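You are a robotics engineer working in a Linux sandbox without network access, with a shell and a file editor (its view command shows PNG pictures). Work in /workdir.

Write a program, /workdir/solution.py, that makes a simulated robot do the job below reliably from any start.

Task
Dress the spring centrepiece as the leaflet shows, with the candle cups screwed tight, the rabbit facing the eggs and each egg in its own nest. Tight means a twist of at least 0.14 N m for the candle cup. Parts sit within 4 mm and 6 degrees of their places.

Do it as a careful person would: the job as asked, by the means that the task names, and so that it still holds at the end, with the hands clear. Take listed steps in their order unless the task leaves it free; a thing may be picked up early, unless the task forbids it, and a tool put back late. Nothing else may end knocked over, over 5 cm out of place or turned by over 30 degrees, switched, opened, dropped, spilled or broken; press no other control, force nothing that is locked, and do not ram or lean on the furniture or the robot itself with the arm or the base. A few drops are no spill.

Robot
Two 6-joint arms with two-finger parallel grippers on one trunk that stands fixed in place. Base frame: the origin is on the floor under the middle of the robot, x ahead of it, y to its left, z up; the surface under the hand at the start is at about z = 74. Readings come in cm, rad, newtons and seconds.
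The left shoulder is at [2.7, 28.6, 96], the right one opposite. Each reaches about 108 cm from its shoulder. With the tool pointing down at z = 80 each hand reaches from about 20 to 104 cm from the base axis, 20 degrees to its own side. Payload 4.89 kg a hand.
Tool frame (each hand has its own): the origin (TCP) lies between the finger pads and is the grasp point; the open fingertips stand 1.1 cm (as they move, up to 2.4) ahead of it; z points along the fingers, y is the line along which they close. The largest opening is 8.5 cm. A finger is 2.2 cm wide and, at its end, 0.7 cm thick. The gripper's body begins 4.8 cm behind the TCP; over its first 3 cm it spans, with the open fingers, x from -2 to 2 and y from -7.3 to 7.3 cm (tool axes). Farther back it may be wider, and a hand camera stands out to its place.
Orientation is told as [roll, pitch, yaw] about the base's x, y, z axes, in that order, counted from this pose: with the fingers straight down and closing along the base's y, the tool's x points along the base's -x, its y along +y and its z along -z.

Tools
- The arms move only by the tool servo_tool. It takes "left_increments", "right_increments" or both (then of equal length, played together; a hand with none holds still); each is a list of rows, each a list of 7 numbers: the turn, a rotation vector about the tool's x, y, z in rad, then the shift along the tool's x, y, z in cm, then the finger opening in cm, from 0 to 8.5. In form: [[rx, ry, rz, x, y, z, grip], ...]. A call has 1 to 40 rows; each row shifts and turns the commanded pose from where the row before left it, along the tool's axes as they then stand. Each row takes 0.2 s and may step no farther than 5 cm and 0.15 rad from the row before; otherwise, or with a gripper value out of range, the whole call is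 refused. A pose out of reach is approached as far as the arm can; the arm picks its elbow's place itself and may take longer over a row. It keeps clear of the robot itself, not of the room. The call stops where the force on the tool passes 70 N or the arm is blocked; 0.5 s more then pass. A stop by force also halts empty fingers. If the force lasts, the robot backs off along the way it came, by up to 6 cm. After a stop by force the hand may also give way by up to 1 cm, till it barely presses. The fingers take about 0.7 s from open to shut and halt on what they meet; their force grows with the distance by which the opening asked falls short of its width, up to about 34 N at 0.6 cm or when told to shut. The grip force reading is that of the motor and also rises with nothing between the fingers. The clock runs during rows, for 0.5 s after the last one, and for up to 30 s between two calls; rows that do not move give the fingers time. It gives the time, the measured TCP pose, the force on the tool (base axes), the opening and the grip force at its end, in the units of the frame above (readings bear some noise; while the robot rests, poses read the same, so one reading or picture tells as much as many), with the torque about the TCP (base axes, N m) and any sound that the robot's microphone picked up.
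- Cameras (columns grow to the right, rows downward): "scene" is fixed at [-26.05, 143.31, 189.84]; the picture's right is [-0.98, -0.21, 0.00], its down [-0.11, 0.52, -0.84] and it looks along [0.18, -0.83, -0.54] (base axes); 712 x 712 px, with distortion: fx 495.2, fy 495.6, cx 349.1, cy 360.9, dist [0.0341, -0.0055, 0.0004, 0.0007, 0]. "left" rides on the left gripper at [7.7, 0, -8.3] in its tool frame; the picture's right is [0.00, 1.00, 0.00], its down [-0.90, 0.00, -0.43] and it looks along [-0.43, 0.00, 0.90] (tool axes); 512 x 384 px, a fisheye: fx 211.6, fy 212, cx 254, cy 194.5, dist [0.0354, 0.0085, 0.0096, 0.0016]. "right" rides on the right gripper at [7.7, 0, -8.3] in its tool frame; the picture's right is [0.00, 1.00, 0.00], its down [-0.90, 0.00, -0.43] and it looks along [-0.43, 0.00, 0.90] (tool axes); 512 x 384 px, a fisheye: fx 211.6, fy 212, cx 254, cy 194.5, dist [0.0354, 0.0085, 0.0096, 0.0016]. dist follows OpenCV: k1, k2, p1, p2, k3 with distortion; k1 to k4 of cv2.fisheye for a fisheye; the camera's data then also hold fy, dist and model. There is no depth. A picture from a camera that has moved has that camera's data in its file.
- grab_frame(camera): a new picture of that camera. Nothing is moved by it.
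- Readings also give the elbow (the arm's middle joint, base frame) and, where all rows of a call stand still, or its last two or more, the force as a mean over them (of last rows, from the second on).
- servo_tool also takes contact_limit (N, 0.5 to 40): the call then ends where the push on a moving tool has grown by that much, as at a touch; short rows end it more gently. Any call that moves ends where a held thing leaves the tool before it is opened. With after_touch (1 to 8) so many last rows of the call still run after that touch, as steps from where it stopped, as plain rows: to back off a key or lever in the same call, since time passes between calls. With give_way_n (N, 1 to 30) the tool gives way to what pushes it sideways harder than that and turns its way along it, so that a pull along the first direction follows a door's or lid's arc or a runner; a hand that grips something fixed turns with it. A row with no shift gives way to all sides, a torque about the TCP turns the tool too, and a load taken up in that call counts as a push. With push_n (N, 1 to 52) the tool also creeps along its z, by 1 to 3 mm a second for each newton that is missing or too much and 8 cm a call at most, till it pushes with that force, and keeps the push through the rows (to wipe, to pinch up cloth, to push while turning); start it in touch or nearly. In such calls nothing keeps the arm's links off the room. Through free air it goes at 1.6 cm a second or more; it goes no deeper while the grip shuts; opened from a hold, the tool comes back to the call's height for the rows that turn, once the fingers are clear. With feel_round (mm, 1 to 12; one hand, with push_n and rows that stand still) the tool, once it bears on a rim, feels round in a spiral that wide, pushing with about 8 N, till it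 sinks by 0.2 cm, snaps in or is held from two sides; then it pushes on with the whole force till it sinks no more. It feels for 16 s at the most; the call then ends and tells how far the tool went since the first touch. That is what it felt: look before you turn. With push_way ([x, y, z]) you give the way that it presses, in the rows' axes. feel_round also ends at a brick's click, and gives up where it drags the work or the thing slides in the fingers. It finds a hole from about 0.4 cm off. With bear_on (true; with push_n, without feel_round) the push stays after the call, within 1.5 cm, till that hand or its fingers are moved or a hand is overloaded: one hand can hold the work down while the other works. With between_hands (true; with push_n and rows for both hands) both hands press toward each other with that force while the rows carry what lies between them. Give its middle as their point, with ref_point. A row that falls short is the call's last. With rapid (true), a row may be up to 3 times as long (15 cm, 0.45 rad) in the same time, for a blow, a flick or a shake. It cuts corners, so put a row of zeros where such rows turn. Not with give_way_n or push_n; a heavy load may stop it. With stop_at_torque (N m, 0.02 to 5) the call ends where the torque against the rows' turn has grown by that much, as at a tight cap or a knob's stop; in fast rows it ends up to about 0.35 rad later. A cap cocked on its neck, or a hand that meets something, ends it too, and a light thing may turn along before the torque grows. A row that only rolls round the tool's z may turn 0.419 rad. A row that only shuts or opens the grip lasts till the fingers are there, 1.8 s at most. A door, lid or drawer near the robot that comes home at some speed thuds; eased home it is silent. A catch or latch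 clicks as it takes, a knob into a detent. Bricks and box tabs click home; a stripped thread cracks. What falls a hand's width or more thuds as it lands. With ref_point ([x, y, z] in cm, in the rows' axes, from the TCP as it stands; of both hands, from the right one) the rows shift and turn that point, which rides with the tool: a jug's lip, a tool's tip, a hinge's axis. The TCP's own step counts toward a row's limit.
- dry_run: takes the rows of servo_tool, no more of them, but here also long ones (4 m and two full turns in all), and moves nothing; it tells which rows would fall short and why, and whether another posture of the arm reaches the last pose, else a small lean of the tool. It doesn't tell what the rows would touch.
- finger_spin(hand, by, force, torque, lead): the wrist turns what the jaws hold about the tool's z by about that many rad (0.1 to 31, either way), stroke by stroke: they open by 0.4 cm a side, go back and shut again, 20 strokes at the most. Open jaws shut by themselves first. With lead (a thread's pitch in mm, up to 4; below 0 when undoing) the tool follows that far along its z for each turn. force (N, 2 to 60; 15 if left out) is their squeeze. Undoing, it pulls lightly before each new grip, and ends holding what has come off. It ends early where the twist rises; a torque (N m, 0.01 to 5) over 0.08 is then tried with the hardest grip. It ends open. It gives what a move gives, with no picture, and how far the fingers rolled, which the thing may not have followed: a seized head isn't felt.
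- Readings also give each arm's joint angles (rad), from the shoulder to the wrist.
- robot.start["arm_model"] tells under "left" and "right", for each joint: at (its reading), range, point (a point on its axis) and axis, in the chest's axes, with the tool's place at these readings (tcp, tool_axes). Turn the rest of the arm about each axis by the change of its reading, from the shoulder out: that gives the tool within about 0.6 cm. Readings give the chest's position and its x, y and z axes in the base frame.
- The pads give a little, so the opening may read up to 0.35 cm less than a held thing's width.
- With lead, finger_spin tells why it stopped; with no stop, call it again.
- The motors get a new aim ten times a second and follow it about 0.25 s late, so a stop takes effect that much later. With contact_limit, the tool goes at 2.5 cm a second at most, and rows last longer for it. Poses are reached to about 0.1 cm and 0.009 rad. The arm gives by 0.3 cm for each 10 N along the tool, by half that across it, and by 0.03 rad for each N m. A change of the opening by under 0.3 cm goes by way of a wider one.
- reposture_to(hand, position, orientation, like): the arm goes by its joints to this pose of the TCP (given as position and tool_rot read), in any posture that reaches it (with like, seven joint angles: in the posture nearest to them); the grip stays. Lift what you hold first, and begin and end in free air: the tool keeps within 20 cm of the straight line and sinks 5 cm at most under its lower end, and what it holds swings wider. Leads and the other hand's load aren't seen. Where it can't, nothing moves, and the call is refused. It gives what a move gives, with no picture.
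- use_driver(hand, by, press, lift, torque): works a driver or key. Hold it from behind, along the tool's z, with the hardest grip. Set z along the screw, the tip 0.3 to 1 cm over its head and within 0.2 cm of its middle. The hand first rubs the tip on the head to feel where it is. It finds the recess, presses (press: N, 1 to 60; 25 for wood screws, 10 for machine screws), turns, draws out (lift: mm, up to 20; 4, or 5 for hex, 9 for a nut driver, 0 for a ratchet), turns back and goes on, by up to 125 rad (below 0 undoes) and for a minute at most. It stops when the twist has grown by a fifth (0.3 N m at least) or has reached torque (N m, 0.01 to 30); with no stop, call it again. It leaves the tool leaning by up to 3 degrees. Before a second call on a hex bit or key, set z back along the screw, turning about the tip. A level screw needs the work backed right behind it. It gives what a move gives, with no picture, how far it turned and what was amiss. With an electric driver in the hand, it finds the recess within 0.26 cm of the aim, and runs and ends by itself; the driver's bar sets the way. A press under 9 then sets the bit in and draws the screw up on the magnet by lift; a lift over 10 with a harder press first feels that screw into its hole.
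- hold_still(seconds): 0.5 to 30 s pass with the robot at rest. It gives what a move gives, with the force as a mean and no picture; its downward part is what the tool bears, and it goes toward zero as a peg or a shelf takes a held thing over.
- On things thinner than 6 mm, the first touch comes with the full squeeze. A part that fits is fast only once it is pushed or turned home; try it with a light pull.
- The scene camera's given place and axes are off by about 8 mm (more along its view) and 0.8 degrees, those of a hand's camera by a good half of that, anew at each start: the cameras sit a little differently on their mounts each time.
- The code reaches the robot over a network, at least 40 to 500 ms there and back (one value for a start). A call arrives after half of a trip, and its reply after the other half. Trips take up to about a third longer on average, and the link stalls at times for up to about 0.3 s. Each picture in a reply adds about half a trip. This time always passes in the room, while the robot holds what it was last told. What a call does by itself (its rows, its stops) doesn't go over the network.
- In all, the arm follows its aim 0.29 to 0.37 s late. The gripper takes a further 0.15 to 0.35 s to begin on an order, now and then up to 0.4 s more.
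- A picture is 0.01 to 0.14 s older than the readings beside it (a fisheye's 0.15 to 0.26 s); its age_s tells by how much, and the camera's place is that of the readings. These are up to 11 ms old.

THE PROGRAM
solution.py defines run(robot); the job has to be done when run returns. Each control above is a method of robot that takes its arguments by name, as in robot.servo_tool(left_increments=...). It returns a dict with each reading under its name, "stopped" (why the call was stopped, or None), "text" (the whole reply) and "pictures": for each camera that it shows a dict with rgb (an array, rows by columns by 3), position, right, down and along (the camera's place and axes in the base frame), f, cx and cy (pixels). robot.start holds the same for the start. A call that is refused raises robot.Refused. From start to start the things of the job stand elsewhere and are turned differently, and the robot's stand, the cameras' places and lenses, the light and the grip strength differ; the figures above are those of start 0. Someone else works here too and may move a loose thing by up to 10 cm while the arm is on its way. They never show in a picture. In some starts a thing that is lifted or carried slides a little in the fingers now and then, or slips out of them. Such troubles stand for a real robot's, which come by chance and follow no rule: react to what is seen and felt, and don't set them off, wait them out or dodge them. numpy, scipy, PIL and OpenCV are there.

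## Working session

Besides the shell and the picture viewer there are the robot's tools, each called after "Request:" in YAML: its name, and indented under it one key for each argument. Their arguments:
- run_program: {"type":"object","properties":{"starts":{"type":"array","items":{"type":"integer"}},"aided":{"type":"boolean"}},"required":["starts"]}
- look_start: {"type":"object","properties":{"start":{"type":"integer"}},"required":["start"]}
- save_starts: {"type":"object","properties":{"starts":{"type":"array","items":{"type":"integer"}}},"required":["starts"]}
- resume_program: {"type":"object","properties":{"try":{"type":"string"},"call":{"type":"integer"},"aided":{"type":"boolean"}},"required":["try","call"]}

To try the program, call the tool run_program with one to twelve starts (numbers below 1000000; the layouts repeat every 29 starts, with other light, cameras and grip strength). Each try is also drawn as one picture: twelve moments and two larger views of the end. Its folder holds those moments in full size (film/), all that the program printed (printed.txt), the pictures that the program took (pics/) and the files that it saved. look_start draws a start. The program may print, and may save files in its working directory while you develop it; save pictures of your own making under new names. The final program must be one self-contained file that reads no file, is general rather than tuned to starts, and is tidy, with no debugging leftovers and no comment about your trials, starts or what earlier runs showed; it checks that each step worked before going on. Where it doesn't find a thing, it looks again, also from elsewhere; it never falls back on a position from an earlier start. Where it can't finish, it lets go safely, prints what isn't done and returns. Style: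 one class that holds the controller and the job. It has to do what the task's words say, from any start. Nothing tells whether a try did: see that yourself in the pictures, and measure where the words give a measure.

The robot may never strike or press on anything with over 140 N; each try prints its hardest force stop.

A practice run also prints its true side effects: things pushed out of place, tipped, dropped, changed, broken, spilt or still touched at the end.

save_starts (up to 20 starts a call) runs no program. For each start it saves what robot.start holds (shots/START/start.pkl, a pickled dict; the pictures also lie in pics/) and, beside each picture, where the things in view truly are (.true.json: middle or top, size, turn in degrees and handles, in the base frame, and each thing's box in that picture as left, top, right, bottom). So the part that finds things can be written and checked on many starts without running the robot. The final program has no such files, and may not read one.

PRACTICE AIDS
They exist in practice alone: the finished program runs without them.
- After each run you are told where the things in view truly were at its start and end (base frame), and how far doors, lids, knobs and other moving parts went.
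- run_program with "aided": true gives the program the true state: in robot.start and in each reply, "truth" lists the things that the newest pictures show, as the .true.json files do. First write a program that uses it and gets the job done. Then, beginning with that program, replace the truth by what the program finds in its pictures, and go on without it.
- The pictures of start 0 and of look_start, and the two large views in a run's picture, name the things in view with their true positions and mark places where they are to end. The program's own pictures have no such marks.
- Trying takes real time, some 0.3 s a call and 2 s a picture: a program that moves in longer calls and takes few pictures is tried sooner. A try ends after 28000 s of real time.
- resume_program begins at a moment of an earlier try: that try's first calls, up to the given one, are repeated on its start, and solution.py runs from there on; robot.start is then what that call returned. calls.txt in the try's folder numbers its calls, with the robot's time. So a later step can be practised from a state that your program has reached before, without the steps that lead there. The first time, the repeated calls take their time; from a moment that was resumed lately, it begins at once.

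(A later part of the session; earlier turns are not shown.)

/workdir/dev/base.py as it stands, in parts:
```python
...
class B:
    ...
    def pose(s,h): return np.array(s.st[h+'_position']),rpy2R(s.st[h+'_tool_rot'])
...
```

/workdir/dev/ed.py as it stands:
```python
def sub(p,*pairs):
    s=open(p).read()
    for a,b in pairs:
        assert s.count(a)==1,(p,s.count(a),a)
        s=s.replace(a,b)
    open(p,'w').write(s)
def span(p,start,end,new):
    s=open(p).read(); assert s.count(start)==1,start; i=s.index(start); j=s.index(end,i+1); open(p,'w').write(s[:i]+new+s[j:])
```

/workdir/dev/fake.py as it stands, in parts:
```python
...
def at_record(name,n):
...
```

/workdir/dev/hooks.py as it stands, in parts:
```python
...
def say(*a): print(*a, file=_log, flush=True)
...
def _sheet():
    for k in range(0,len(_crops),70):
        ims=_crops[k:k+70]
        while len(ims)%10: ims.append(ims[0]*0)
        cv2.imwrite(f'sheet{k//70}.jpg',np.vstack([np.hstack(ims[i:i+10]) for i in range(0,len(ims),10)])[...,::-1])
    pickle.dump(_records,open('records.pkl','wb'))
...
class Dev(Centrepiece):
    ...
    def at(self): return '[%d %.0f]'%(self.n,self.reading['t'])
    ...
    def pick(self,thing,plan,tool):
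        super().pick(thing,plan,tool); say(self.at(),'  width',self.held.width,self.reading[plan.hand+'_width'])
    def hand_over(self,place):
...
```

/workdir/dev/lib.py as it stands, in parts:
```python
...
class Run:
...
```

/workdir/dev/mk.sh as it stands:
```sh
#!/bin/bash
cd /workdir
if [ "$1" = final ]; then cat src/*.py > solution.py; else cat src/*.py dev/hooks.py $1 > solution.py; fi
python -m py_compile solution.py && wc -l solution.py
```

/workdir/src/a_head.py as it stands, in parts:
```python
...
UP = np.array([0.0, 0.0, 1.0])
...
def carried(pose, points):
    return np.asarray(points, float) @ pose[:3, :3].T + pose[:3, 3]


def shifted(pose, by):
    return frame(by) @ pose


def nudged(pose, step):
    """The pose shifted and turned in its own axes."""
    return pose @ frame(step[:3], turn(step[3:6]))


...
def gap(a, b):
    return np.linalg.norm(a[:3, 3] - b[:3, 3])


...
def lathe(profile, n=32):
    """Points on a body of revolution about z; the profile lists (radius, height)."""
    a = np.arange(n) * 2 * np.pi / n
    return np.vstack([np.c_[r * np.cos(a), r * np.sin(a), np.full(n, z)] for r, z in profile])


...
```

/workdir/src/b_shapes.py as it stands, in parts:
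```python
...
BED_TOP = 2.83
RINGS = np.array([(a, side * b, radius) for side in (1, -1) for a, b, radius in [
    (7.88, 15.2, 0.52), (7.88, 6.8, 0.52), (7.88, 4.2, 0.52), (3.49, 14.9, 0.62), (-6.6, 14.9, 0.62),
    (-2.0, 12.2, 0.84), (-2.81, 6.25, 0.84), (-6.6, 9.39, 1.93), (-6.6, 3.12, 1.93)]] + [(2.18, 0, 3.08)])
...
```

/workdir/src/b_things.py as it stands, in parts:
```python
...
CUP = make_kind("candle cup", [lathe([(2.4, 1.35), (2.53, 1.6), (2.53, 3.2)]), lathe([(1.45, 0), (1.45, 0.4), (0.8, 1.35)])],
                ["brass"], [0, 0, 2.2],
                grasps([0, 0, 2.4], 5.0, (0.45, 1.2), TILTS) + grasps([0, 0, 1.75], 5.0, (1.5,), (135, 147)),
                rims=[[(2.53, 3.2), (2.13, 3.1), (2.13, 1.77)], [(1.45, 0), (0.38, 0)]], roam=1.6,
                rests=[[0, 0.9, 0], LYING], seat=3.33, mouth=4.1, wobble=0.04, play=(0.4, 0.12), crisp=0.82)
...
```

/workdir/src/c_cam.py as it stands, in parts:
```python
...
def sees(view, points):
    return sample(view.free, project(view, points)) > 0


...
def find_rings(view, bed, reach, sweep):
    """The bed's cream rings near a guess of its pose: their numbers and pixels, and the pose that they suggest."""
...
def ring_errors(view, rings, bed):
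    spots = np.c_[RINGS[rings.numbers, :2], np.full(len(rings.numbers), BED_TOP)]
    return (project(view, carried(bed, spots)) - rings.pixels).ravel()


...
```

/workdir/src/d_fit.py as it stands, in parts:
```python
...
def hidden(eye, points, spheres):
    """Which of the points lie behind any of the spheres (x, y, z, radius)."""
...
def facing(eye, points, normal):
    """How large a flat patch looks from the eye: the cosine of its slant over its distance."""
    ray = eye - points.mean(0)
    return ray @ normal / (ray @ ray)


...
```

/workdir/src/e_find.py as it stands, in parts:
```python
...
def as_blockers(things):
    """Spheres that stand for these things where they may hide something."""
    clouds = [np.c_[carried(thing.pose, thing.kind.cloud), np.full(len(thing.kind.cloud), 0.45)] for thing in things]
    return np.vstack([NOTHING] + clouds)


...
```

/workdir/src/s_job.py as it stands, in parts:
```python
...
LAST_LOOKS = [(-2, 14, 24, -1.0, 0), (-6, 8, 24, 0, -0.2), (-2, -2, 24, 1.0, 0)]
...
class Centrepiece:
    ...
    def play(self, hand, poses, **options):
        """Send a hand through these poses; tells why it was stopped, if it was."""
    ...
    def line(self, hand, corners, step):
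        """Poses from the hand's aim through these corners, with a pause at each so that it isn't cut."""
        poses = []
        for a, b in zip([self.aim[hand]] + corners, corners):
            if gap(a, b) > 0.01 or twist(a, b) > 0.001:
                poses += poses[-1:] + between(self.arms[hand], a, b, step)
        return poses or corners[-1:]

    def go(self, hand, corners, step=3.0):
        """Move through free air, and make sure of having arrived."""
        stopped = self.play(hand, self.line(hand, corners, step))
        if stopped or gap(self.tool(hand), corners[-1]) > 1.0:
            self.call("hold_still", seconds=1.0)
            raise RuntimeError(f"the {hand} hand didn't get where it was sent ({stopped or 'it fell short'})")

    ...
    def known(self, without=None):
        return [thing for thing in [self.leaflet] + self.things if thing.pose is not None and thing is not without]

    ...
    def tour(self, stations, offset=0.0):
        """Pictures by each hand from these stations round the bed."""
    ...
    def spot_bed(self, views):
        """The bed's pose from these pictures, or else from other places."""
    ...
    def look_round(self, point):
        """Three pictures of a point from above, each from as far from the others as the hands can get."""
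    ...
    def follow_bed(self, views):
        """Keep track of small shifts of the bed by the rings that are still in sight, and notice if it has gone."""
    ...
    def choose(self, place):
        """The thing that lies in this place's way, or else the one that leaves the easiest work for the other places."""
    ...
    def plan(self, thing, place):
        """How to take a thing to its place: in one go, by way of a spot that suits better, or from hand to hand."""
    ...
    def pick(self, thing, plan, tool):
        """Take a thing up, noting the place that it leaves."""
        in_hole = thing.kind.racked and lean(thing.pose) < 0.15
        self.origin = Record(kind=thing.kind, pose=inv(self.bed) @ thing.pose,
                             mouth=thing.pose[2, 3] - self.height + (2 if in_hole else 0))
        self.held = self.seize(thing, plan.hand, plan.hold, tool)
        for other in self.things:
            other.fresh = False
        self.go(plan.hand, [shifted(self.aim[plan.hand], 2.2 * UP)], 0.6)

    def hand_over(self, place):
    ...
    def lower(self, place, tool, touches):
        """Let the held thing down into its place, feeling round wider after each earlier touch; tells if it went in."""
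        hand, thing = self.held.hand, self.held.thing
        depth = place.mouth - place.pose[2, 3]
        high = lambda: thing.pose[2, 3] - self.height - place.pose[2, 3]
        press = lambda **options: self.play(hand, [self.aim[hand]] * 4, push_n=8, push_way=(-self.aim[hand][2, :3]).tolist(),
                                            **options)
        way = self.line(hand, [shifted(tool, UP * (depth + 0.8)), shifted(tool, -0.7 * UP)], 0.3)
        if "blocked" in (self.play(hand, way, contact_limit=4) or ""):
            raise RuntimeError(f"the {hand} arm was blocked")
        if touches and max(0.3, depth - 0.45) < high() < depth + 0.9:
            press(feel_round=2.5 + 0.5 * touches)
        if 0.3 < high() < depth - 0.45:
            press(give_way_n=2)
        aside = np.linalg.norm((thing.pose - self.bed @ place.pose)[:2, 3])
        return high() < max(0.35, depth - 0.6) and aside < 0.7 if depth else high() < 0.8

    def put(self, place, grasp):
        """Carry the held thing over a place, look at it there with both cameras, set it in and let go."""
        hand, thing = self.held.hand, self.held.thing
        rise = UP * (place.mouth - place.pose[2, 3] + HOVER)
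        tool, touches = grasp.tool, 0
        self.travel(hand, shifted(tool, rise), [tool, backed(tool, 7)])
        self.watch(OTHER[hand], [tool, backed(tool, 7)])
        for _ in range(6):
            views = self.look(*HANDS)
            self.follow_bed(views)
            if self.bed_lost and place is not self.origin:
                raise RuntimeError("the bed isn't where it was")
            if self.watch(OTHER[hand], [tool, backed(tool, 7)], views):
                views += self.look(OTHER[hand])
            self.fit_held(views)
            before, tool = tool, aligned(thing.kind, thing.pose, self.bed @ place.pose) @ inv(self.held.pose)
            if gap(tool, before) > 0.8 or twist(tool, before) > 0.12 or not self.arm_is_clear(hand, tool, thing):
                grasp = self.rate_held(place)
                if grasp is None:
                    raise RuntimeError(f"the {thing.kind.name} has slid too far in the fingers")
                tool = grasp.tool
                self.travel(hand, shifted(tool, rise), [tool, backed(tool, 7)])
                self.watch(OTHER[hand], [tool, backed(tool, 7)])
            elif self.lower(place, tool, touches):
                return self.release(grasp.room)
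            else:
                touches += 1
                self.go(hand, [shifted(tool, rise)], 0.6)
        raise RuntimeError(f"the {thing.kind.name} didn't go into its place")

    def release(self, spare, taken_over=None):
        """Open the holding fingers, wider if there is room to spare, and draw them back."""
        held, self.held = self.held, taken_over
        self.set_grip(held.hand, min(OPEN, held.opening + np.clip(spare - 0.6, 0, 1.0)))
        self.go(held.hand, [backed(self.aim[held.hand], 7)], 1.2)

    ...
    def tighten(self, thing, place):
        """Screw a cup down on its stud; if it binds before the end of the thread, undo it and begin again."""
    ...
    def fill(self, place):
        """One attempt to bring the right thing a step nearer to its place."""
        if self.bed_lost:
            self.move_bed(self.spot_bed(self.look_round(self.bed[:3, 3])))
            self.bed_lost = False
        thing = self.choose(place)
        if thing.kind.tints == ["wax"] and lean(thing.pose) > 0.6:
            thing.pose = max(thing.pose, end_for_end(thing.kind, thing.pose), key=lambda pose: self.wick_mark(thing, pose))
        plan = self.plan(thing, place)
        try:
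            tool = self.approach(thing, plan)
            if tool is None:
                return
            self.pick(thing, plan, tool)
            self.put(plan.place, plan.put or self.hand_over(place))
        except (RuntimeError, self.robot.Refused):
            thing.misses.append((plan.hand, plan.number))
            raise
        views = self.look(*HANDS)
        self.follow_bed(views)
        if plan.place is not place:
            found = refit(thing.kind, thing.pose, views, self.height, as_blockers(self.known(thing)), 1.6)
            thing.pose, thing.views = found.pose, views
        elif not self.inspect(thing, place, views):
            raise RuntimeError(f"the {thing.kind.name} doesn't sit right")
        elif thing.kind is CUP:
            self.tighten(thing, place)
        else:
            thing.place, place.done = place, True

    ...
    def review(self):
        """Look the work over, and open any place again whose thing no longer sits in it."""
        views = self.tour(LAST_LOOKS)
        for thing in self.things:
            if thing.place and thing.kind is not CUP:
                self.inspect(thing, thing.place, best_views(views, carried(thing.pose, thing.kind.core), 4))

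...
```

```bash
cd /workdir && sed -n 260,455p src/s_job.py
```

```text
    def look_for(self, thing):
        """Search for a thing round the spot where it was last, and then all over the table."""
        thing.fresh = True
        if thing.pose is None and thing.last is not None:
            point, thing.last = np.r_[thing.last[:2], self.height + 3], None
            self.find_missing(self.look_round(point), True, point)
        for offset in (0.0, 7.0):
            if thing.pose is None:
                self.find_missing(self.tour(WIDE_LOOKS, offset), True)
        if thing.pose is None:
            raise LookupError(f"the {thing.kind.name} wasn't found")

    def wick_mark(self, thing, pose):
        """How mottled the top of a fallen candle looks if this is its pose; undecided if no camera can see it."""
        top, blockers, axis = candle_top(thing.kind, pose), as_blockers(self.known(thing)), pose[:3, 2]

        def sight(station):
            eye = (station[1] @ self.mounts[station[0]])[:3, 3]
            return facing(eye, top, axis) * (not hidden(eye, top, blockers).any())

        best = max(self.stations(top.mean(0), (0.55, 0.75, 0.95), (20, 26)), key=sight, default=None)
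        if best is None or sight(best) < 0.018:
            return WICK
        self.travel(*best)
        view, = self.look(best[0])
        return min(mottle(view, top + by * axis) for by in np.arange(-1.5, 1.6, 0.25))

    def watch(self, hand, then, seen=()):
        """Bring a hand's camera to where it best shows how the other one holds its thing; tells whether it went.

        If the thing has been seen already, the hand goes only to a place that would show much more.
        """
        thing, holder = self.held.thing, OTHER[hand]
        self.grip[hand] = OPEN
        point = carried(thing.pose, thing.kind.middle * 0.7)
        poses = np.concatenate([[self.aim[hand]], outlooks(self.mounts[hand], point, (0.55, 0.75, 0.95), (25, 31, 40))])
        poses = poses[posture(self.arms[hand], poses).fine]
        body, holding = self.body(hand, poses), self.body(holder, [self.aim[holder], *then])
        poses = poses[(room(self.scene(thing), body) > 3) & (apart(body, holding) > 4)]
        blockers = np.vstack([as_blockers(self.known(thing)),
                              arm_spheres(self.arms[holder], self.aim[holder], hand_spheres(self.held.width))])
        cameras = [view.pose for view in seen] or [self.aim[holder] @ self.mounts[holder]]
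        so_far = sum(insight(thing.kind, thing.pose, camera[:3, 3], blockers) for camera in cameras)
        options = []
        for pose in poses:
            camera, fingers = pose @ self.mounts[hand], posed(pose, hand_spheres(OPEN))
            left = doubt(so_far + insight(thing.kind, thing.pose, camera[:3, 3], np.vstack([blockers, fingers])))
            if not seen or left < doubt(so_far) - 0.045 and gap(pose, self.aim[hand]) > 3:
                options.append((12 * left + 8 * (1 - unit(point - camera[:3, 3]) @ camera[:3, 2])
                                + 0.004 * gap(pose, self.aim[hand]) + 0.1 * twist(pose, self.aim[hand]), pose))
        for _, pose in sorted(options, key=lambda option: option[0])[:12]:
            corners = self.route(hand, pose, self.body(holder))
            if corners:
                self.go(hand, corners, 3.5)
                return True
        return False

    def follow_bed(self, views):
        """Keep track of small shifts of the bed by the rings that are still in sight, and notice if it has gone."""
        blockers, sightings, expected = as_blockers(self.known()), [], 0
        rims = [carried(self.bed, lathe([(radius + 0.4, BED_TOP)], 6) + [a, b, 0]) for a, b, radius in RINGS]
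        for view in views:
            eye = view.pose[:3, 3]
            clear = np.array([facing(eye, rim, UP) > 0.012 and sees(view, rim).all() and not hidden(eye, rim, blockers).any()
                              for rim in rims])
            rings = find_rings(view, self.bed, 0.45, 0.0)
            keep = clear[rings.numbers]
            sightings.append((view, Record(numbers=np.array(rings.numbers, int)[keep], pixels=rings.pixels[keep])))
            expected += clear.sum()
        count = sum(len(rings.numbers) for _, rings in sightings)
        self.bed_lost = expected >= 10 and count < 0.25 * expected
        if count >= 4 and not self.bed_lost:
            moved = lambda p: nudged(self.bed, [p[0], p[1], 0, 0, 0, p[2] / 12])
            errors = lambda p: np.concatenate([10 * p] + [ring_errors(view, rings, moved(p)) for view, rings in sightings])
            self.move_bed(moved(least_squares(errors, np.zeros(3), loss="soft_l1", f_scale=0.5).x))

    def move_bed(self, pose):
        for thing in self.things:
            if thing.place:
                thing.pose = pose @ inv(self.bed) @ thing.pose
        self.bed = pose

    def fit_held(self, views):
        """See how the held thing really sits in the fingers."""
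        thing, tool = self.held.thing, self.tool(self.held.hand)
        kind, blockers = thing.kind, as_blockers(self.known(thing))
        fitted = lambda pose, tilting: fit(kind, pose, views, [0.6, 0.3, 0.6] + [tilting] * 3, blockers, axes=tool[:3, :3])
        found = fitted(thing.pose, 0.15)
        slips = block([0.3, 1.0, 1.8, 2.7], [0], [0])
        if found.score < 0.6:
            slips = block([-0.8, 0.3, 1.0, 1.8, 2.7], [0, -0.25, 0.25, -0.55, 0.55], spins(kind))
        starts = [shifted(nudged(tool, [0, 0, 0, 0, angle, 0]) @ nudged(self.held.pose, [0, 0, 0, 0, 0, spin]), -down * UP)
                  for down, angle, spin in slips]
        slid = max((fitted(pose, 0.15) for pose in starts), key=lambda found: found.merit)
        if slid.score > 0.5 and slid.merit > 1.25 * max(found.merit, 0) + 2:
            found = fitted(slid.pose, 0.15)
        upright = frame(found.pose[:3, 3], thing.pose[:3, :3])
        if twist(aligned(kind, found.pose, upright), found.pose) < kind.wobble:
            found = fitted(upright, 0.002)
        if found.score > 0.4:
            thing.pose, self.held.pose = found.pose, inv(tool) @ found.pose
        return found

    def measure(self, thing, place, views):
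        """Fit a thing in its place, and judge whether it sits there as it should."""
        kind, goal, blockers = thing.kind, self.bed @ place.pose, as_blockers(self.known(thing))
        fitted = lambda pose: fit(kind, pose, views, [1, 1, 0.5, 0.1, 0.1, 0.2], blockers, self.height + place.mouth)
        found = fitted(goal)
        if found.score < 0.75 and not kind.racked:
            starts = [recognise(kind, carried(goal, kind.core), True, views, self.height, blockers).pose]
            starts += [nudged(goal, [x, y, 0.6, 0.22 * y, -0.22 * x, spin])
                       for x, y, _ in lathe([(0.7, 0)], 6) for spin in spins(kind)]
            tipped = max(map(fitted, starts), key=lambda found: found.merit)
            found = fitted(tipped.pose) if tipped.merit > 1.25 * max(found.merit, 0) + 2 else found
        ideal = aligned(kind, found.pose, goal)
        off = np.linalg.norm(carried(found.pose, kind.core) - carried(ideal, kind.core))
        limits = kind.play * (1.3 if thing.place else 1.0)
        found.good = found.score > 0.45 and (limits > [off, twist(found.pose, ideal)]).all()
        return found

    def inspect(self, thing, place, views):
        """Whether a thing sits in its place, with a second look in doubt; if it doesn't, note where it is."""
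        found = self.measure(thing, place, views)
        if not found.good:
            found = self.measure(thing, place, self.look_round(carried(self.bed @ place.pose, thing.kind.core)))
        if found.good:
            thing.pose, thing.views = self.bed @ place.pose, []
        elif found.score > 0.45:
            thing.pose, thing.views, thing.place, place.done = found.pose, found.views[:2], None, False
        else:
            self.lose(thing)
        return found.good

    def check_neighbours(self, thing, views):
        """Whether the loose things round a thing are still where they were; any that has been moved is looked for."""
        near = [other for other in self.things if other is not thing and other.pose is not None
                and not other.place and not other.fresh and gap(other.pose, thing.pose) < 30]
        moved = [other for other in near if is_absent(other.kind, other.pose, views, as_blockers(self.known(other)),
                                                      floor_for(other.kind, other.pose, self.height))]
        for other in moved:
            self.lose(other)
        for other in moved:
            self.attempt(self.look_for, other)
        return not moved

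    # ------------------------------------------------------------ planning

    def rate(self, thing, pose):
        """The grasps for a thing at this pose; a hand and a hold that have gone wrong with it cost more."""
        rated = rate_grasps(self.arms, self.scene(thing), thing.kind, pose, thing.kind.holds)
        for key, grasp in rated.items():
            grasp.cost += 0.8 * thing.misses.count(key) ** 2 + 0.3 * sum(hand == key[0] for hand, _ in thing.misses)
        return rated

    def choose(self, place):
        """The thing that lies in this place's way, or else the one that leaves the easiest work for the other places."""
        loose = [thing for thing in self.things if thing.kind is place.kind and not thing.place]
        for thing in loose:
            if thing.pose is None and thing.last is not None:
                self.attempt(self.look_for, thing)
        if all(thing.pose is None for thing in loose):
            self.look_for(loose[0])
        loose = [thing for thing in loose if thing.pose is not None]
        wanted = carried(self.bed @ place.pose, place.kind.cloud)
        distance = lambda thing: cdist(carried(thing.pose, place.kind.cloud), wanted).min()
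        nearest = min(loose, key=distance)
        if len(loose) == 1 or distance(nearest) < 0.8:
            return nearest
        places = [place] + [other for other in self.places if other.kind is place.kind and not other.done and other is not place]
        picks = [self.rate(thing, thing.pose) for thing in loose]
        puts = [self.rate(nearest, self.bed @ other.pose) for other in places[:len(loose)]]
        least = lambda rated: min([grasp.cost for grasp in rated.values()], default=100)
        costs = np.array([[min(match_grasps(pick, put).cost, least(pick) + least(put) + 7) for pick in picks]
                          for put in puts])
        costs[0] *= 1.2
        return loose[linear_sum_assignment(costs)[1][0]]

    def resting_places(self, thing):
        """For each of some free spots, nearest first: the ways to put a thing down there for a while."""
        kind = thing.kind
        if kind is FENCE:
            yield [place for place in self.places if place.kind is kind and not place.done]
            return
        (front, right, _), (back, left, _) = self.table
        spots = block(np.arange(front + 8, back - 8, 2), np.arange(right + 8, left - 8, 2), [self.height + 2])
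        scene = self.scene(thing)
        scene.solids = scene.solids[1:]
        free = room(scene, np.c_[spots, np.zeros(len(spots))][:, None], enough=10.0)
        way = np.linalg.norm(spots - thing.pose[:3, 3], axis=1) + 0.7 * np.linalg.norm(spots - self.bed[:3, 3], axis=1)
        cost = np.where(free > kind.radius + 1, way + 1.5 * (10 - free) ** 2, np.inf)
        ways = [axes for axes in postures(kind, True)[::3] if abs(axes[2, 2]) < 0.2 or axes[2, 2] > 0.99 and not kind.racked]
        for _ in range(8):
            if cost.min() == np.inf:
                return
            spot, places = spots[cost.argmin()], []
            cost[np.linalg.norm(spots - spot, axis=1) < 9] = np.inf
```

```bash
cd /workdir && ls runs | tail -30; cat dev/x_cup.py dev/x_drop.py dev/odd.py; grep -h -A3 "feel_round" runs/030_start173/log.txt | head -60
```

```text
026_start15
026_start16
026_start18
026_start2
027_start0
027_start13
027_start15
027_start16
027_start18
027_start2
028_start0
028_start13
028_start15
028_start3
029_start0
029_start13
029_start15
029_start3
030_start137
030_start160
030_start161
030_start163
030_start164
030_start165
030_start173
030_start175
030_start176
030_start181
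030_start182
030_start186

class Capsizer(Dev):
    laid=False
    def move_to(self,thing,axes_list,lo):
        for _ in range(4):
            if thing.pose is None: self.look_for(thing)
            picks=self.rate(thing,thing.pose); opts=[]
            for number,rests in zip(range(2),self.resting_places(thing)):
                spot=carried(self.bed@rests[0].pose,CUP.middle)
                for axes in axes_list:
                    pose=frame([*(spot-axes@CUP.middle)[:2],self.height+lo-(CUP.corners@axes[2]).min()],axes)
                    rest=Record(kind=CUP,pose=inv(self.bed)@pose,mouth=pose[2,3]-self.height)
                    p=match_grasps(picks,self.rate(thing,pose)); p.place=rest; opts.append(p)
            p=min(opts,key=lambda p:p.cost)
            if p.cost==np.inf: say(self.at(),'DROP setup impossible',np.degrees(lean(thing.pose))); return
            p.hold=CUP.holds[p.number]; say(self.at(),'DROP by laying from lean %.0f'%np.degrees(lean(thing.pose)),p.hand,p.cost)
            tool=self.approach(thing,p)
            if tool is not None:
                self.pick(thing,p,tool); self.put(p.place,p.put); self.lose(thing); return
    def fill(self,place):
        if place.kind is not CUP: raise KeyboardInterrupt
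        if not self.laid:
            self.laid=True; thing=self.choose(place); ys=[yawed(k*np.pi/4) for k in range(8)]
            for lo,t in ((1.5,2.45),(3,2.45),(1.0,2.25),(3,2.25),(5,2.25),(4,2.04),(7,2.04)):
                self.attempt(self.move_to,thing,[y@turn([0,t,0]) for y in ys],lo)
                if self.held: self.let_go()
                self.look_for(thing)
                if lean(thing.pose)>3: break
            say(self.at(),'DROP setup done',np.degrees(lean(thing.pose)))
        super().fill(place)
def run(robot):
    d=Capsizer(robot)
    try: d.run()
    except KeyboardInterrupt: print('limit',[p.done for p in d.places[:2]])
    except Exception: traceback.print_exc(); say(traceback.format_exc())
    finally:
        _sheet(); print(d.at(),'cpu %.0f'%time.process_time())
LIMIT=900

_rng=[None]
class Dropper(Dev):
    def go(self,hand,corners,step=3.0):
        if self.held and self.held.hand==hand and step==2.2:
            k=self.held.thing.kind; key='egg' if 'egg' in k.name else 'candle' if k in (TALL,SHORT) else k.name
            self.seen[key]=self.seen.get(key,0)+1
            if self.drops.get(key)==self.seen[key]:
                poses=self.line(hand,corners,step); n=max(2,int(len(poses)*_rng[0].uniform(.3,.9)))
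                self.play(hand,poses[:n])
                say(self.at(),'DROP',k.name,self.held.thing.pose[:3,3],'rel bed',carried(inv(self.bed),self.held.thing.pose[:3,3]))
                self.robot.servo_tool(**{hand+'_increments':[[0]*6+[min(8.5,self.held.width+1.5)]]})
                if self.play(hand,poses[n:] or poses[-1:]): raise RuntimeError('stopped')
                self.set_grip(hand,0); return
        super().go(hand,corners,step)
def run(robot):
    d=Dropper(robot); rng=_rng[0]=np.random.default_rng(int(robot.start['pictures']['left']['rgb'].sum()))
    d.seen={}; d.drops={}
    for k in rng.permutation(5)[:3]:
        key,n=[('candle cup',2),('candle',2),('egg',4),('boxwood ball',4),('rabbit',1)][k]; d.drops[key]=int(rng.integers(1,n+1))
    print(d.drops)
    try: d.run()
    except KeyboardInterrupt: print('limit')
    except Exception: traceback.print_exc(); say(traceback.format_exc())
    finally:
        _sheet(); print(d.at(),'cpu %.0f mem %d'%(time.process_time(),resource.getrusage(0).ru_maxrss/1024))
LIMIT=1200
import sys,re,itertools
# prints only the unusual lines of a log, each with the plan it belongs to
for d in sys.argv[1:]:
    print('=====',d); plan=None; last=None; rep=0; review=False
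    for l in open(d+'/log.txt'):
        l=re.sub(r' +',' ',l.rstrip()); l=re.sub(r'stopped in row \d+ \(\w+ hand\):|; the commanded pose.*?(?= \[)| cpu \d+','',l)
        body=l.split('] ',1)[-1]
        if 'REVIEW' in l: plan=l; continue
        if 'PLAN' in l:
            plan=l; c=float(re.search(r'cost ([\d.]+)',l).group(1))
            if c<8.5: continue
        else:
            odd=any(w in l for w in('TROUBLE','SEARCH','NEIGH','AGAIN','LOST','REFUSED','lose','Trace','Error','File','HAND','DROP','SHORT','WICK')) or ('inspect' in l and 'FAILED' in l) or ('servo_tool' in l and 'feel_round' not in l) or "['" in l and 'missing' in l
            m=re.search(r'held ([\d.]+)/[\d.]+ \[(.*?)\] \[(.*?)\]',l)
            if m: odd=odd or float(m.group(1))<.48 or max(abs(float(x)) for x in m.group(2).split())>.45 or max(abs(float(x)) for x in m.group(3).split())>9
            if 'lower FAILED' in l: rep+=1; odd=odd or rep>1
            if 'lower True' in l: rep=0
            if not odd: continue
        if body==last: continue
        last=body
        if plan: print(plan[:150]); 
        if plan!=l: print('    ',l[:190])
        plan=None
[118 321]    servo_tool left {'push_n': 8, 'feel_round': 3.0} None [5.3, 6.3, 7.1] 4.92  [74.33 -2.44 80.13] 
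[118 321]   lower FAILED [-0.63  0.45 -0.08] [5.3, 6.3, 7.1]
[122 324] TROUBLE fill RuntimeError("the bed isn't where it was")
[123 329] SHORT left [58.38 15.16 79.48] [ 0. -0. -1.] [58.31 15.09 80.55] [-0.   -0.04 -1.  ] [0.23, 0.497, 0.0, 1.897, 2.402, 1.536, -0.335] [ 82.18 -16.77  95.2 ] t: 329.3 | left_position: [58.31, 15.09, 80.55] | left_tool_rot: [-0.03, -0.019, -0.566] | left_wrist_force: [-10.4, 3.3, 18.4] | left_moment: [0.17, 0.05, -0.04] | left_width: 4.98 | left_grasp_force: 38.0 | left_joint angles: [0.23, 0.497, 0.0, 1.897, 2.402, 1.536, -0.335] | left_elbow: [25.56, 36.47, 133.49] | right_position: [82.18, -16.77, 95.2] | right_tool_rot: [-0.002, -0.569, 2.093] | right_wrist_force: [0.0, 
--
[541 1229]    servo_tool left {'push_n': 8, 'feel_round': 3.0} None [-3.6, 3.3, 8.8] 3.45  [56.35 21.51 81.43] 
[541 1229]   lower True [-0.13 -0.14  0.01] [-3.6, 3.3, 8.8]
[546 1234]   inspect boxwood ball True 0.68/1.3 [ 0.01 -0.04 -0.01] [-0.2 -0.1  0. ]
[546 1234] PLAN boxwood ball [ 44.75 -34.05  75.66] lean 89 right  [  3.49 -14.9    1.  ] cost 5.1 tilt 54 35 room 0.5 1.5 cpu 151
--
[565 1285]    servo_tool right {'push_n': 8, 'feel_round': 3.0} stopped in row 4 (right hand): it sank and bears again, or is held from two sides; the commanded pose is now the measured one [-0.3, 0.8, 0.7] 3.55  [66.02 -6.08 81.78] 
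[565 1285]   lower True [ 0.   -0.09  0.06] [-0.3, 0.8, 0.7]
[570 1290]   inspect boxwood ball True 0.68/1.4 [-0.1   0.06  0.06] [-0.1  0.3  0. ]
[570 1290] PLAN boxwood ball [ 90.29 -38.72  75.84] lean 91 right RELAY [  7.57 -29.85   1.85] cost 6.4 tilt 1 0 room 1.7 2.0 cpu 154
--
[635 1449]    servo_tool right {'push_n': 8, 'feel_round': 3.0} None [-3.3, 3.0, -3.9] 3.66  [ 56.47 -10.3   81.11] 
[635 1449]   lower FAILED [ 0.58 -0.63 -0.06] [-3.3, 3.0, -3.9]
[639 1452]   held 0.53/1.3 [-0.11 -0.01  0.04] [-3.1  3.3  0. ] bed [ 0.02 -0.  ] 
[641 1474]    servo_tool right {'push_n': 8, 'feel_round': 3.5} None [1.0, 1.6, 9.2] 3.6  [ 55.92 -10.09  82.58] 
[641 1474]   lower FAILED [ 0.   -0.12  1.55] [1.0, 1.6, 9.2]
[645 1477]   held 0.54/1.2 [-0.07  0.04  0.08] [-10.   26.5   0. ] bed [0.   0.01] 
[645 1477] TROUBLE fill RuntimeError('the boxwood ball has slid too far in the fingers')
```

```bash
cd /workdir && grep -n "^def " src/c_cam.py src/e_find.py src/d_fit.py src/g_room.py; sed -n '/^def find_rings/,/^def calibrate/p' src/*.py | head -90; cat dev/ed.py dev/fake.py
```

```text
src/c_cam.py:6:def project(view, points):
src/c_cam.py:16:def sample(image, pixels):
src/c_cam.py:25:def silhouette(view, pieces, grow=0):
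src/c_cam.py:36:def tones(rgb):
src/c_cam.py:42:def make_view(picture, hand, mount, cast, grippers):
src/c_cam.py:65:def sees(view, points):
src/c_cam.py:69:def nearness(view, tint):
src/c_cam.py:83:def likeness(view, tints):
src/c_cam.py:92:def peak_offset(a, b, c):
src/c_cam.py:97:def find_rings(view, bed, reach, sweep):
src/c_cam.py:133:def ring_errors(view, rings, bed):
src/c_cam.py:138:def find_bed(view, height):
src/c_cam.py:154:def calibrate(views, mounts, bed, reach, sweep):
src/e_find.py:3:def evidence(views, spots, blur=0.7):
src/e_find.py:13:def find_table(views, height):
src/e_find.py:23:def find_leaflet(views, bed):
src/e_find.py:32:def over_table(view, table, leaflet):
src/e_find.py:43:def postures(kind, fallen):
src/e_find.py:50:def spins(kind):
src/e_find.py:55:def end_for_end(kind, pose):
src/e_find.py:59:def floor_for(kind, pose, height):
src/e_find.py:64:def refit(kind, pose, views, height, blockers, reach=0.8):
src/e_find.py:74:def recognise(kind, spot, fallen, views, height, blockers):
src/e_find.py:108:def as_blockers(things):
src/e_find.py:114:def is_filled(point, things):
src/e_find.py:120:def disentangled(kind, found, other, height, blockers):
src/e_find.py:131:def search(kind, count, fallen, views, spots, strength, height, known):
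src/e_find.py:158:def candle_top(kind, pose):
src/e_find.py:164:def mottle(view, points):
src/d_fit.py:6:def outline(kind, pose, eye, step=0.3):
src/d_fit.py:37:def hidden(eye, points, spheres):
src/d_fit.py:49:def facing(eye, points, normal):
src/d_fit.py:55:def find_edges(view, kind, points, normals, reach):
src/d_fit.py:75:def draw_to_edges(kind, pose, views, slack, blockers, floor, reaches, axes):
src/d_fit.py:102:def fit(kind, pose, views, slack, blockers=NOTHING, floor=-np.inf, reach=0.8, axes=np.eye(3)):
src/d_fit.py:118:def insight(kind, pose, eye, blockers):
src/d_fit.py:125:def doubt(information):
src/d_fit.py:130:def is_absent(kind, pose, views, blockers, floor):
src/d_fit.py:136:def sweep(kind, pose, views, shifts, band):
src/d_fit.py:152:def best_views(views, point, count):
src/g_room.py:3:def solid(pose, low, high):
src/g_room.py:9:def furniture(table):
src/g_room.py:18:def racks(things, height):
src/g_room.py:29:def hand_spheres(width):
src/g_room.py:41:def posed(poses, spheres):
src/g_room.py:47:def arm_spheres(arm, poses, spheres):
src/g_room.py:54:def to_solid(box, points):
src/g_room.py:60:def room(scene, spheres, favour=1.0, enough=4.0):
src/g_room.py:76:def apart(spheres, others):
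src/g_room.py:83:def backed(tool, by):
src/g_room.py:87:def within_reach(arm, pose):
src/g_room.py:94:def find_route(arm, scene, spheres, start, end, lowest, others):
src/g_room.py:117:def aligned(kind, pose, goal):
src/g_room.py:125:def is_alike(kind, pose, other):
src/g_room.py:130:def rate_grasps(arms, scene, kind, pose, holds):
src/g_room.py:159:def match_grasps(picks, puts):
src/g_room.py:166:def onward_cost(kind, picks, puts):
src/g_room.py:172:def find_meeting(arms, scene, held, height):
src/g_room.py:192:def outlooks(mount, point, rises, distances):
def find_rings(view, bed, reach, sweep):
    """The bed's cream rings near a guess of its pose: their numbers and pixels, and the pose that they suggest."""
    res = 12
    half = np.array([12.0, 19.0]) + reach + 18 * sweep
    flat = grid(*[np.arange(-h, h, 1 / res) for h in half], [BED_TOP])[:, :, 0]
    pixels = project(view, carried(bed, flat))
    light = sample(view.rgb.astype(np.float32) @ np.float32([1, 0, 1]), pixels)
    seen = sample(view.free, pixels).astype(np.float32)
    maps = {}
    for radius in set(RINGS[:, 2]):
        n = int((radius + 0.35) * res)
        d = np.linalg.norm(grid(*[np.arange(-n, n + 1) / res] * 2), axis=2)
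        ring = np.exp(-0.5 * ((d - radius) / 0.13) ** 2).astype(np.float32)
        match = np.pad(cv2.matchTemplate(light, ring, cv2.TM_CCOEFF_NORMED), n)
        maps[radius] = np.maximum(match, 0) * (cv2.blur(seen, (2 * n + 1,) * 2) > 0.97)
    broad = {radius: cv2.dilate(m, np.ones((3, 3))) for radius, m in maps.items()}
    shifts = grid(*[np.arange(-reach, reach + 0.01, 0.15)] * 2).reshape(-1, 2)
    best = (-1.0, 0.0, None)
    for angle in np.arange(-sweep, sweep + 0.001, 0.012):
        spots = RINGS[:, :2] @ yawed(angle)[:2, :2].T + half
        total = sum(sample(broad[r], ((spot + shifts) * res)[:, ::-1]) ** 2 for spot, r in zip(spots, RINGS[:, 2]))
        if total.max() > best[0]:
            best = (total.max(), angle, shifts[total.argmax()])
    moved = frame([*best[2], 0], yawed(best[1]))
    numbers, found = [], []
    for k, (a, b, radius) in enumerate(RINGS):
        i, j = np.round((carried(moved, [a, b, 0])[:2] + half) * res).astype(int)
        window = maps[radius][i - 5:i + 6, j - 5:j + 6]
        u, v = np.unravel_index(window.argmax(), window.shape)
        if window[u, v] > 0.55 and 0 < u < 10 and 0 < v < 10 and window[u - 1:u + 2, v - 1:v + 2].min() > 0:
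            spot = [i - 5 + u + peak_offset(*window[u - 1:u + 2, v]), j - 5 + v + peak_offset(*window[u, v - 1:v + 2])]
            numbers.append(k)
            found.append([*(np.array(spot) / res - half), BED_TOP])
    return Record(numbers=numbers, pixels=project(view, carried(bed, np.reshape(found, (-1, 3)))), bed=bed @ moved)


def ring_errors(view, rings, bed):
    spots = np.c_[RINGS[rings.numbers, :2], np.full(len(rings.numbers), BED_TOP)]
    return (project(view, carried(bed, spots)) - rings.pixels).ravel()


def find_bed(view, height):
    """Rings of the largest green patch in the picture."""
    flat = grid(np.arange(20, 120, 0.5), np.arange(-70, 70, 0.5), [height + BED_TOP])[:, :, 0]
    r, g, b = sample(view.rgb, project(view, flat)).transpose(2, 0, 1)
    green = ((g > 0.98 * r) & (g > 1.3 * b + 5) & sees(view, flat)).astype(np.uint8)
    count, labels, stats, _ = cv2.connectedComponentsWithStats(cv2.morphologyEx(green, cv2.MORPH_OPEN, np.ones((3, 3))))
    if count < 2:
        return None
    patch = flat[labels == 1 + stats[1:, cv2.CC_STAT_AREA].argmax()][:, :2]
    centre, size, angle = cv2.minAreaRect(patch.astype(np.float32))
    angle = np.radians(angle) + (np.pi / 2 if size[0] > size[1] else 0)
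    options = [find_rings(view, frame([*centre, height], yawed(angle + k)), 5.0, 0.12) for k in (0, np.pi)]
    best = max(options, key=lambda rings: len(rings.numbers))
    return best if len(best.numbers) >= 8 else None


def calibrate(views, mounts, bed, reach, sweep):
def sub(p,*pairs):
    s=open(p).read()
    for a,b in pairs:
        assert s.count(a)==1,(p,s.count(a),a)
        s=s.replace(a,b)
    open(p,'w').write(s)
def span(p,start,end,new):
    s=open(p).read(); assert s.count(start)==1,start; i=s.index(start); j=s.index(end,i+1); open(p,'w').write(s[:i]+new+s[j:])
exec(open('/workdir/dev/lib.py').read()); exec(open('/workdir/src/s_job.py').read())
def offline(s):
    class Rb: Refused=ValueError; start=pickle.load(open(f'/workdir/shots/{s}/start.pkl','rb'))
    return Centrepiece(Rb)
def at_record(name,n):
    R=Run(name); s=int(name.split('start')[1])%29; c=offline(s); v=R.view(n); r=v.rec
    c.bed=r['bed']; c.height=c.bed[2,3]; c.table=r.get('table') or world(s)['table']
    c.mounts={h:[x for x in R.rec if x['hand']==h][-1]['mount'] for h in HANDS}
    for t in v.things:
        if t.kind is LEAFLET: c.leaflet.pose=t.pose
        else: [o for o in c.things if o.kind is t.kind and o.pose is None][0].pose=t.pose
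    first=[x for x in R.rec if x['n']>50][0]
    c.solids=furniture(c.table)+racks([Record(kind=KIND[k],pose=p) for k,p in first['things']],c.height)
    for h,(T,w) in r['grippers'].items(): c.aim[h]=T; c.grip[h]=w; c.reading[h+'_position']=T[:3,3]; c.reading[h+'_tool_rot']=Rotation.from_matrix(T[:3,:3]@DOWN).as_euler('xyz'); c.reading[h+'_width']=w
    if r['held']:
        _,_,h,t=min((np.linalg.norm(carried(t.pose,t.kind.core)-T[:3,3]),id(t),h,t) for t in c.known() if t.kind.name==r['held'] for h,(T,w) in r['grippers'].items())
        c.held=Record(hand=h,thing=t,pose=inv(c.aim[h])@t.pose,width=r['grippers'][h][1],opening=r['grippers'][h][1]+1)
    return c
```

```bash
cd /workdir && cp -r src dev/src_030 && cat > /tmp/e1.py <<'EOF'
exec(open('dev/ed.py').read())
p='src/s_job.py'
span(p,'    def follow_bed(self, views):','        if count >= 4 and not self.bed_lost:','''    def follow_bed(self, views):
        """Keep track of small shifts of the bed by the rings that are still in sight, and notice if it has gone."""
        blockers = as_blockers(self.known())
        rims = [carried(self.bed, lathe([(radius + 0.4, BED_TOP)], 6) + [a, b, 0]) for a, b, radius in RINGS]
        clear = np.array([[facing(view.pose[:3, 3], rim, UP) > 0.012 and sees(view, rim).all()
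                           and not hidden(view.pose[:3, 3], rim, blockers).any() for rim in rims] for view in views])
        for reach, turning, share in ((0.45, 0.0, 0.25), (1.5, 0.048, 0.5)):
            sightings = []
            for view, in_sight in zip(views, clear):
                rings = find_rings(view, self.bed, reach, turning)
                keep = in_sight[rings.numbers]
                sightings.append((view, Record(numbers=np.array(rings.numbers, int)[keep], pixels=rings.pixels[keep])))
            count = sum(len(rings.numbers) for _, rings in sightings)
            self.bed_lost = clear.sum() >= 10 and count < share * clear.sum()
            if not self.bed_lost:
                break
''')
sub(p,('''    def move_bed(self, pose):''','''    def regain_bed(self):
        if self.bed_lost:
            self.move_bed(self.spot_bed(self.look_round(self.bed[:3, 3])))
            self.bed_lost = False

    def move_bed(self, pose):'''),
('''        if self.bed_lost:
            self.move_bed(self.spot_bed(self.look_round(self.bed[:3, 3])))
            self.bed_lost = False
        thing = self.choose(place)''','''        self.regain_bed()
        thing = self.choose(place)'''),
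('''            self.pick(thing, plan, tool)
''','''            if not self.pick(thing, plan, tool):
                return self.tighten(thing, place)
'''),
('''        self.follow_bed(views)
        if plan.place is not place:''','''        self.follow_bed(views)
        self.regain_bed()
        if plan.place is not place:'''),
('''        """Take a thing up, noting the place that it leaves."""''','''        """Take a thing up, noting the place that it leaves; tells whether it came free."""'''),
('''        self.go(plan.hand, [shifted(self.aim[plan.hand], 2.2 * UP)], 0.6)
''','''        if self.is_caught():
            self.release(plan.pick.room)
            return False
        self.go(plan.hand, [shifted(tool, 2.2 * UP)], 0.6)
        return True

    def is_caught(self):
        """Whether the held thing is a cup whose thread has taken, so that the bed would come along; tried by a light pull."""
        hand, thing = self.held.hand, self.held.thing
        if thing.kind is not CUP or all(gap(thing.pose, self.bed @ place.pose) > 2 for place in self.places[:2]):
            return False
        low = self.aim[hand]
        self.play(hand, self.line(hand, [shifted(low, 0.9 * UP)], 0.3))
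        caught = self.reading[hand + "_wrist_force"][2] < -5
        if caught:
            self.play(hand, self.line(hand, [low], 0.3))
        return caught
'''),
('''        if touches and max(0.3, depth - 0.45) < high() < depth + 0.9:
            press(feel_round=2.5 + 0.5 * touches)
''','''        for options in ({}, {"feel_round": 2.5 + 0.5 * touches}):
            if touches and max(0.3, depth - 0.45) < high() < depth + 0.9:
                press(**options)
'''),
('''        return high() < max(0.35, depth - 0.6) and aside < 0.7 if depth else high() < 0.8
''','''        if not depth:
            return high() < 0.8
        return high() < 0.15 and aside < 1.2 or high() < max(0.35, depth - 0.6) and aside < 0.7
'''),
('''            elif self.lower(place, tool, touches):''','''            elif self.lower(place, tool, touches) or self.is_caught():'''),
('''        views = self.tour(LAST_LOOKS)
''','''        views = self.tour(LAST_LOOKS)
'''))
sub('dev/hooks.py',("super().pick(thing,plan,tool); say(self.at(),'  width',self.held.width,self.reading[plan.hand+'_width'])",
"r=super().pick(thing,plan,tool); say(self.at(),'  width',self.held and self.held.width,self.reading[plan.hand+'_width']); return r\n    def is_caught(self):\n        n=self.n; h=self.held.hand; f=[]; play=self.play\n        self.play=lambda *a,**k:(play(*a,**k),f.append(self.reading[h+'_wrist_force']))[0]\n        try: r=super().is_caught()\n        finally: del self.play\n        if f: say(self.at(),'  CAUGHT?',r,f)\n        return r"))
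sub('dev/odd.py',("'WICK')","'WICK','CAUGHT')"))
EOF
python /tmp/e1.py && dev/mk.sh && grep -h "lower" runs/0{24,25,30}_*/log.txt | grep FAILED | awk '{print}' | sed 's/.*FAILED//' | python -c "
import sys,re,numpy as np
z=[float(re.findall(r'-?\d+\.?\d*',l)[2]) for l in sys.stdin]
print(len(z),np.histogram(z,bins=np.arange(-.2,2.4,.1)))"
```

```text
1936 solution.py
273 (array([ 0,  3,  0,  0,  0,  3,  9, 29, 12,  6,  2,  0,  0, 10, 19, 37, 21,
       14, 43, 21, 14,  0,  0,  3,  1]), array([-0.2, -0.1,  0. ,  0.1,  0.2,  0.3,  0.4,  0.5,  0.6,  0.7,  0.8,
        0.9,  1. ,  1.1,  1.2,  1.3,  1.4,  1.5,  1.6,  1.7,  1.8,  1.9,
        2. ,  2.1,  2.2,  2.3]))
```

```bash
cd /workdir && python - <<'EOF'
exec(open('dev/ed.py').read())
sub('src/s_job.py',("self.go(plan.hand, [shifted(tool, 2.2 * UP)], 0.6)","self.go(plan.hand, [shifted(self.aim[plan.hand], 2.2 * UP)], 0.6)"))
EOF
cat > dev/x_caught.py <<'EOF'

class Doubter(Dev):
    lied=0; blind=0
    def lower(self,place,tool,feel):
        r=super().lower(place,tool,feel)
        if r and place is self.places[0] and not self.lied:
            self.lied=1; say(self.at(),'DROP pretend lower failed'); return False
        return r
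    def inspect(self,thing,place,views):
        r=super().inspect(thing,place,views)
        if r and place is self.places[1] and not self.blind:
            self.blind=1; say(self.at(),'DROP pretend inspect failed'); thing.views=views; return False
        return r
    def fill(self,place):
        if place.kind is not CUP and place is not self.places[2]: raise KeyboardInterrupt
        super().fill(place)
def run(robot):
    d=Doubter(robot)
    try: d.run()
    except KeyboardInterrupt: print('limit',[p.done for p in d.places[:3]])
    except Exception: traceback.print_exc(); say(traceback.format_exc())
    finally:
        _sheet(); print(d.at(),'cpu %.0f'%time.process_time())
EOF
dev/mk.sh dev/x_caught.py
cat > /tmp/t1.py <<'EOF'
exec(open('/workdir/dev/fake.py').read())
import time
R=Run('030_start160')
recs=[r for r in R.rec if r['held']]
pairs=[(a['n'],b['n']) for a,b in zip(recs,recs[1:]) if b['n']==a['n']+1 and a['hand']!=b['hand']][::5]
for a,b in pairs:
    out=[]
    for sh in ([0,0],[.7,.5],[1.3,-.4],[0,6.25],[4,0],[0,2.6],[3,3]):
        c=at_record('030_start160',a); true=c.bed; c.bed=nudged(true,[*sh,0,0,0,.02*(sh!=[0,0])])
        c.follow_bed([R.view(a),R.view(b)]); out.append('%s %.2f'%('LOST' if c.bed_lost else 'ok',gap(c.bed,true)))
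    print(a,out)
EOF
python /tmp/t1.py
```

```text
1959 solution.py
61 ['ok 0.02', 'ok 0.04', 'ok 0.02', 'LOST 6.25', 'LOST 4.00', 'LOST 2.60', 'LOST 4.24']
138 ['ok 0.05', 'ok 0.05', 'ok 0.06', 'ok 6.24', 'LOST 4.00', 'LOST 2.60', 'LOST 4.24']
213 ['ok 0.04', 'ok 0.06', 'ok 0.05', 'ok 6.26', 'ok 4.00', 'LOST 2.60', 'LOST 4.24']
287 ['ok 0.00', 'ok 0.86', 'ok 1.36', 'ok 6.25', 'ok 4.00', 'ok 2.60', 'ok 4.24']
363 ['ok 0.00', 'ok 0.86', 'ok 1.36', 'ok 6.25', 'ok 4.00', 'ok 2.60', 'ok 4.24']
456 ['ok 0.00', 'ok 0.86', 'ok 1.36', 'ok 6.25', 'ok 4.00', 'ok 2.60', 'ok 4.24']
```

```bash
cd /workdir && cat > /tmp/e2.py <<'EOF'
exec(open('dev/ed.py').read())
p='src/s_job.py'
span(p,'        for reach, turning, share in ((0.45, 0.0, 0.25)','    def regain_bed','''        self.bed_lost, counts = False, []
        for reach, turning, share in ((0.45, 0.0, 0.25), (1.5, 0.048, 0.5)):
            sightings = []
            for view, in_sight in zip(views, clear):
                rings = find_rings(view, self.bed, reach, turning)
                keep = in_sight[rings.numbers]
                sightings.append((view, Record(numbers=np.array(rings.numbers, int)[keep], pixels=rings.pixels[keep])))
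            counts.append(sum(len(rings.numbers) for _, rings in sightings))
            if counts[-1] >= max(4, share * clear.sum()):
                return self.move_bed(fit_bed(self.bed, sightings))
        self.bed_lost = clear.sum() >= 10 and counts[0] < 0.25 * clear.sum()

''')
sub('src/c_cam.py',('def find_bed(view, height):','''def fit_bed(bed, sightings):
    """The pose of the bed near this one that suits the rings seen in some pictures best."""
    moved = lambda p: nudged(bed, [p[0], p[1], 0, 0, 0, p[2] / 12])
    errors = lambda p: np.concatenate([10 * p] + [ring_errors(view, rings, moved(p)) for view, rings in sightings])
    return moved(least_squares(errors, np.zeros(3), loss="soft_l1", f_scale=0.5).x)


def find_bed(view, height):'''))
EOF
python /tmp/e2.py; dev/mk.sh dev/x_caught.py; sed -i 's/\[::5\]/[::3]/' /tmp/t1.py; python /tmp/t1.py
```

```text
1963 solution.py
61 ['ok 0.02', 'ok 0.04', 'ok 0.02', 'LOST 6.25', 'LOST 4.00', 'LOST 2.60', 'LOST 4.24']
95 ['ok 0.02', 'ok 0.01', 'ok 0.01', 'LOST 6.25', 'LOST 4.00', 'LOST 2.60', 'LOST 4.24']
155 ['ok 0.01', 'ok 0.02', 'ok 0.03', 'LOST 6.25', 'ok 4.00', 'LOST 2.60', 'LOST 4.24']
196 ['ok 0.03', 'ok 0.06', 'ok 0.03', 'LOST 6.25', 'LOST 4.00', 'LOST 2.60', 'LOST 4.24']
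247 ['ok 0.02', 'ok 0.08', 'ok 0.04', 'ok 6.27', 'ok 4.00', 'LOST 2.60', 'ok 4.24']
287 ['ok 0.00', 'ok 0.86', 'ok 1.36', 'ok 6.25', 'ok 4.00', 'ok 2.60', 'ok 4.24']
327 ['ok 0.01', 'ok 0.10', 'ok 0.03', 'ok 6.25', 'ok 4.00', 'ok 2.60', 'ok 4.24']
381 ['ok 0.00', 'ok 0.86', 'ok 1.36', 'ok 6.25', 'ok 4.00', 'ok 2.60', 'ok 4.24']
421 ['ok 0.00', 'ok 0.86', 'ok 1.36', 'ok 6.25', 'ok 4.00', 'ok 2.60', 'ok 4.24']
```

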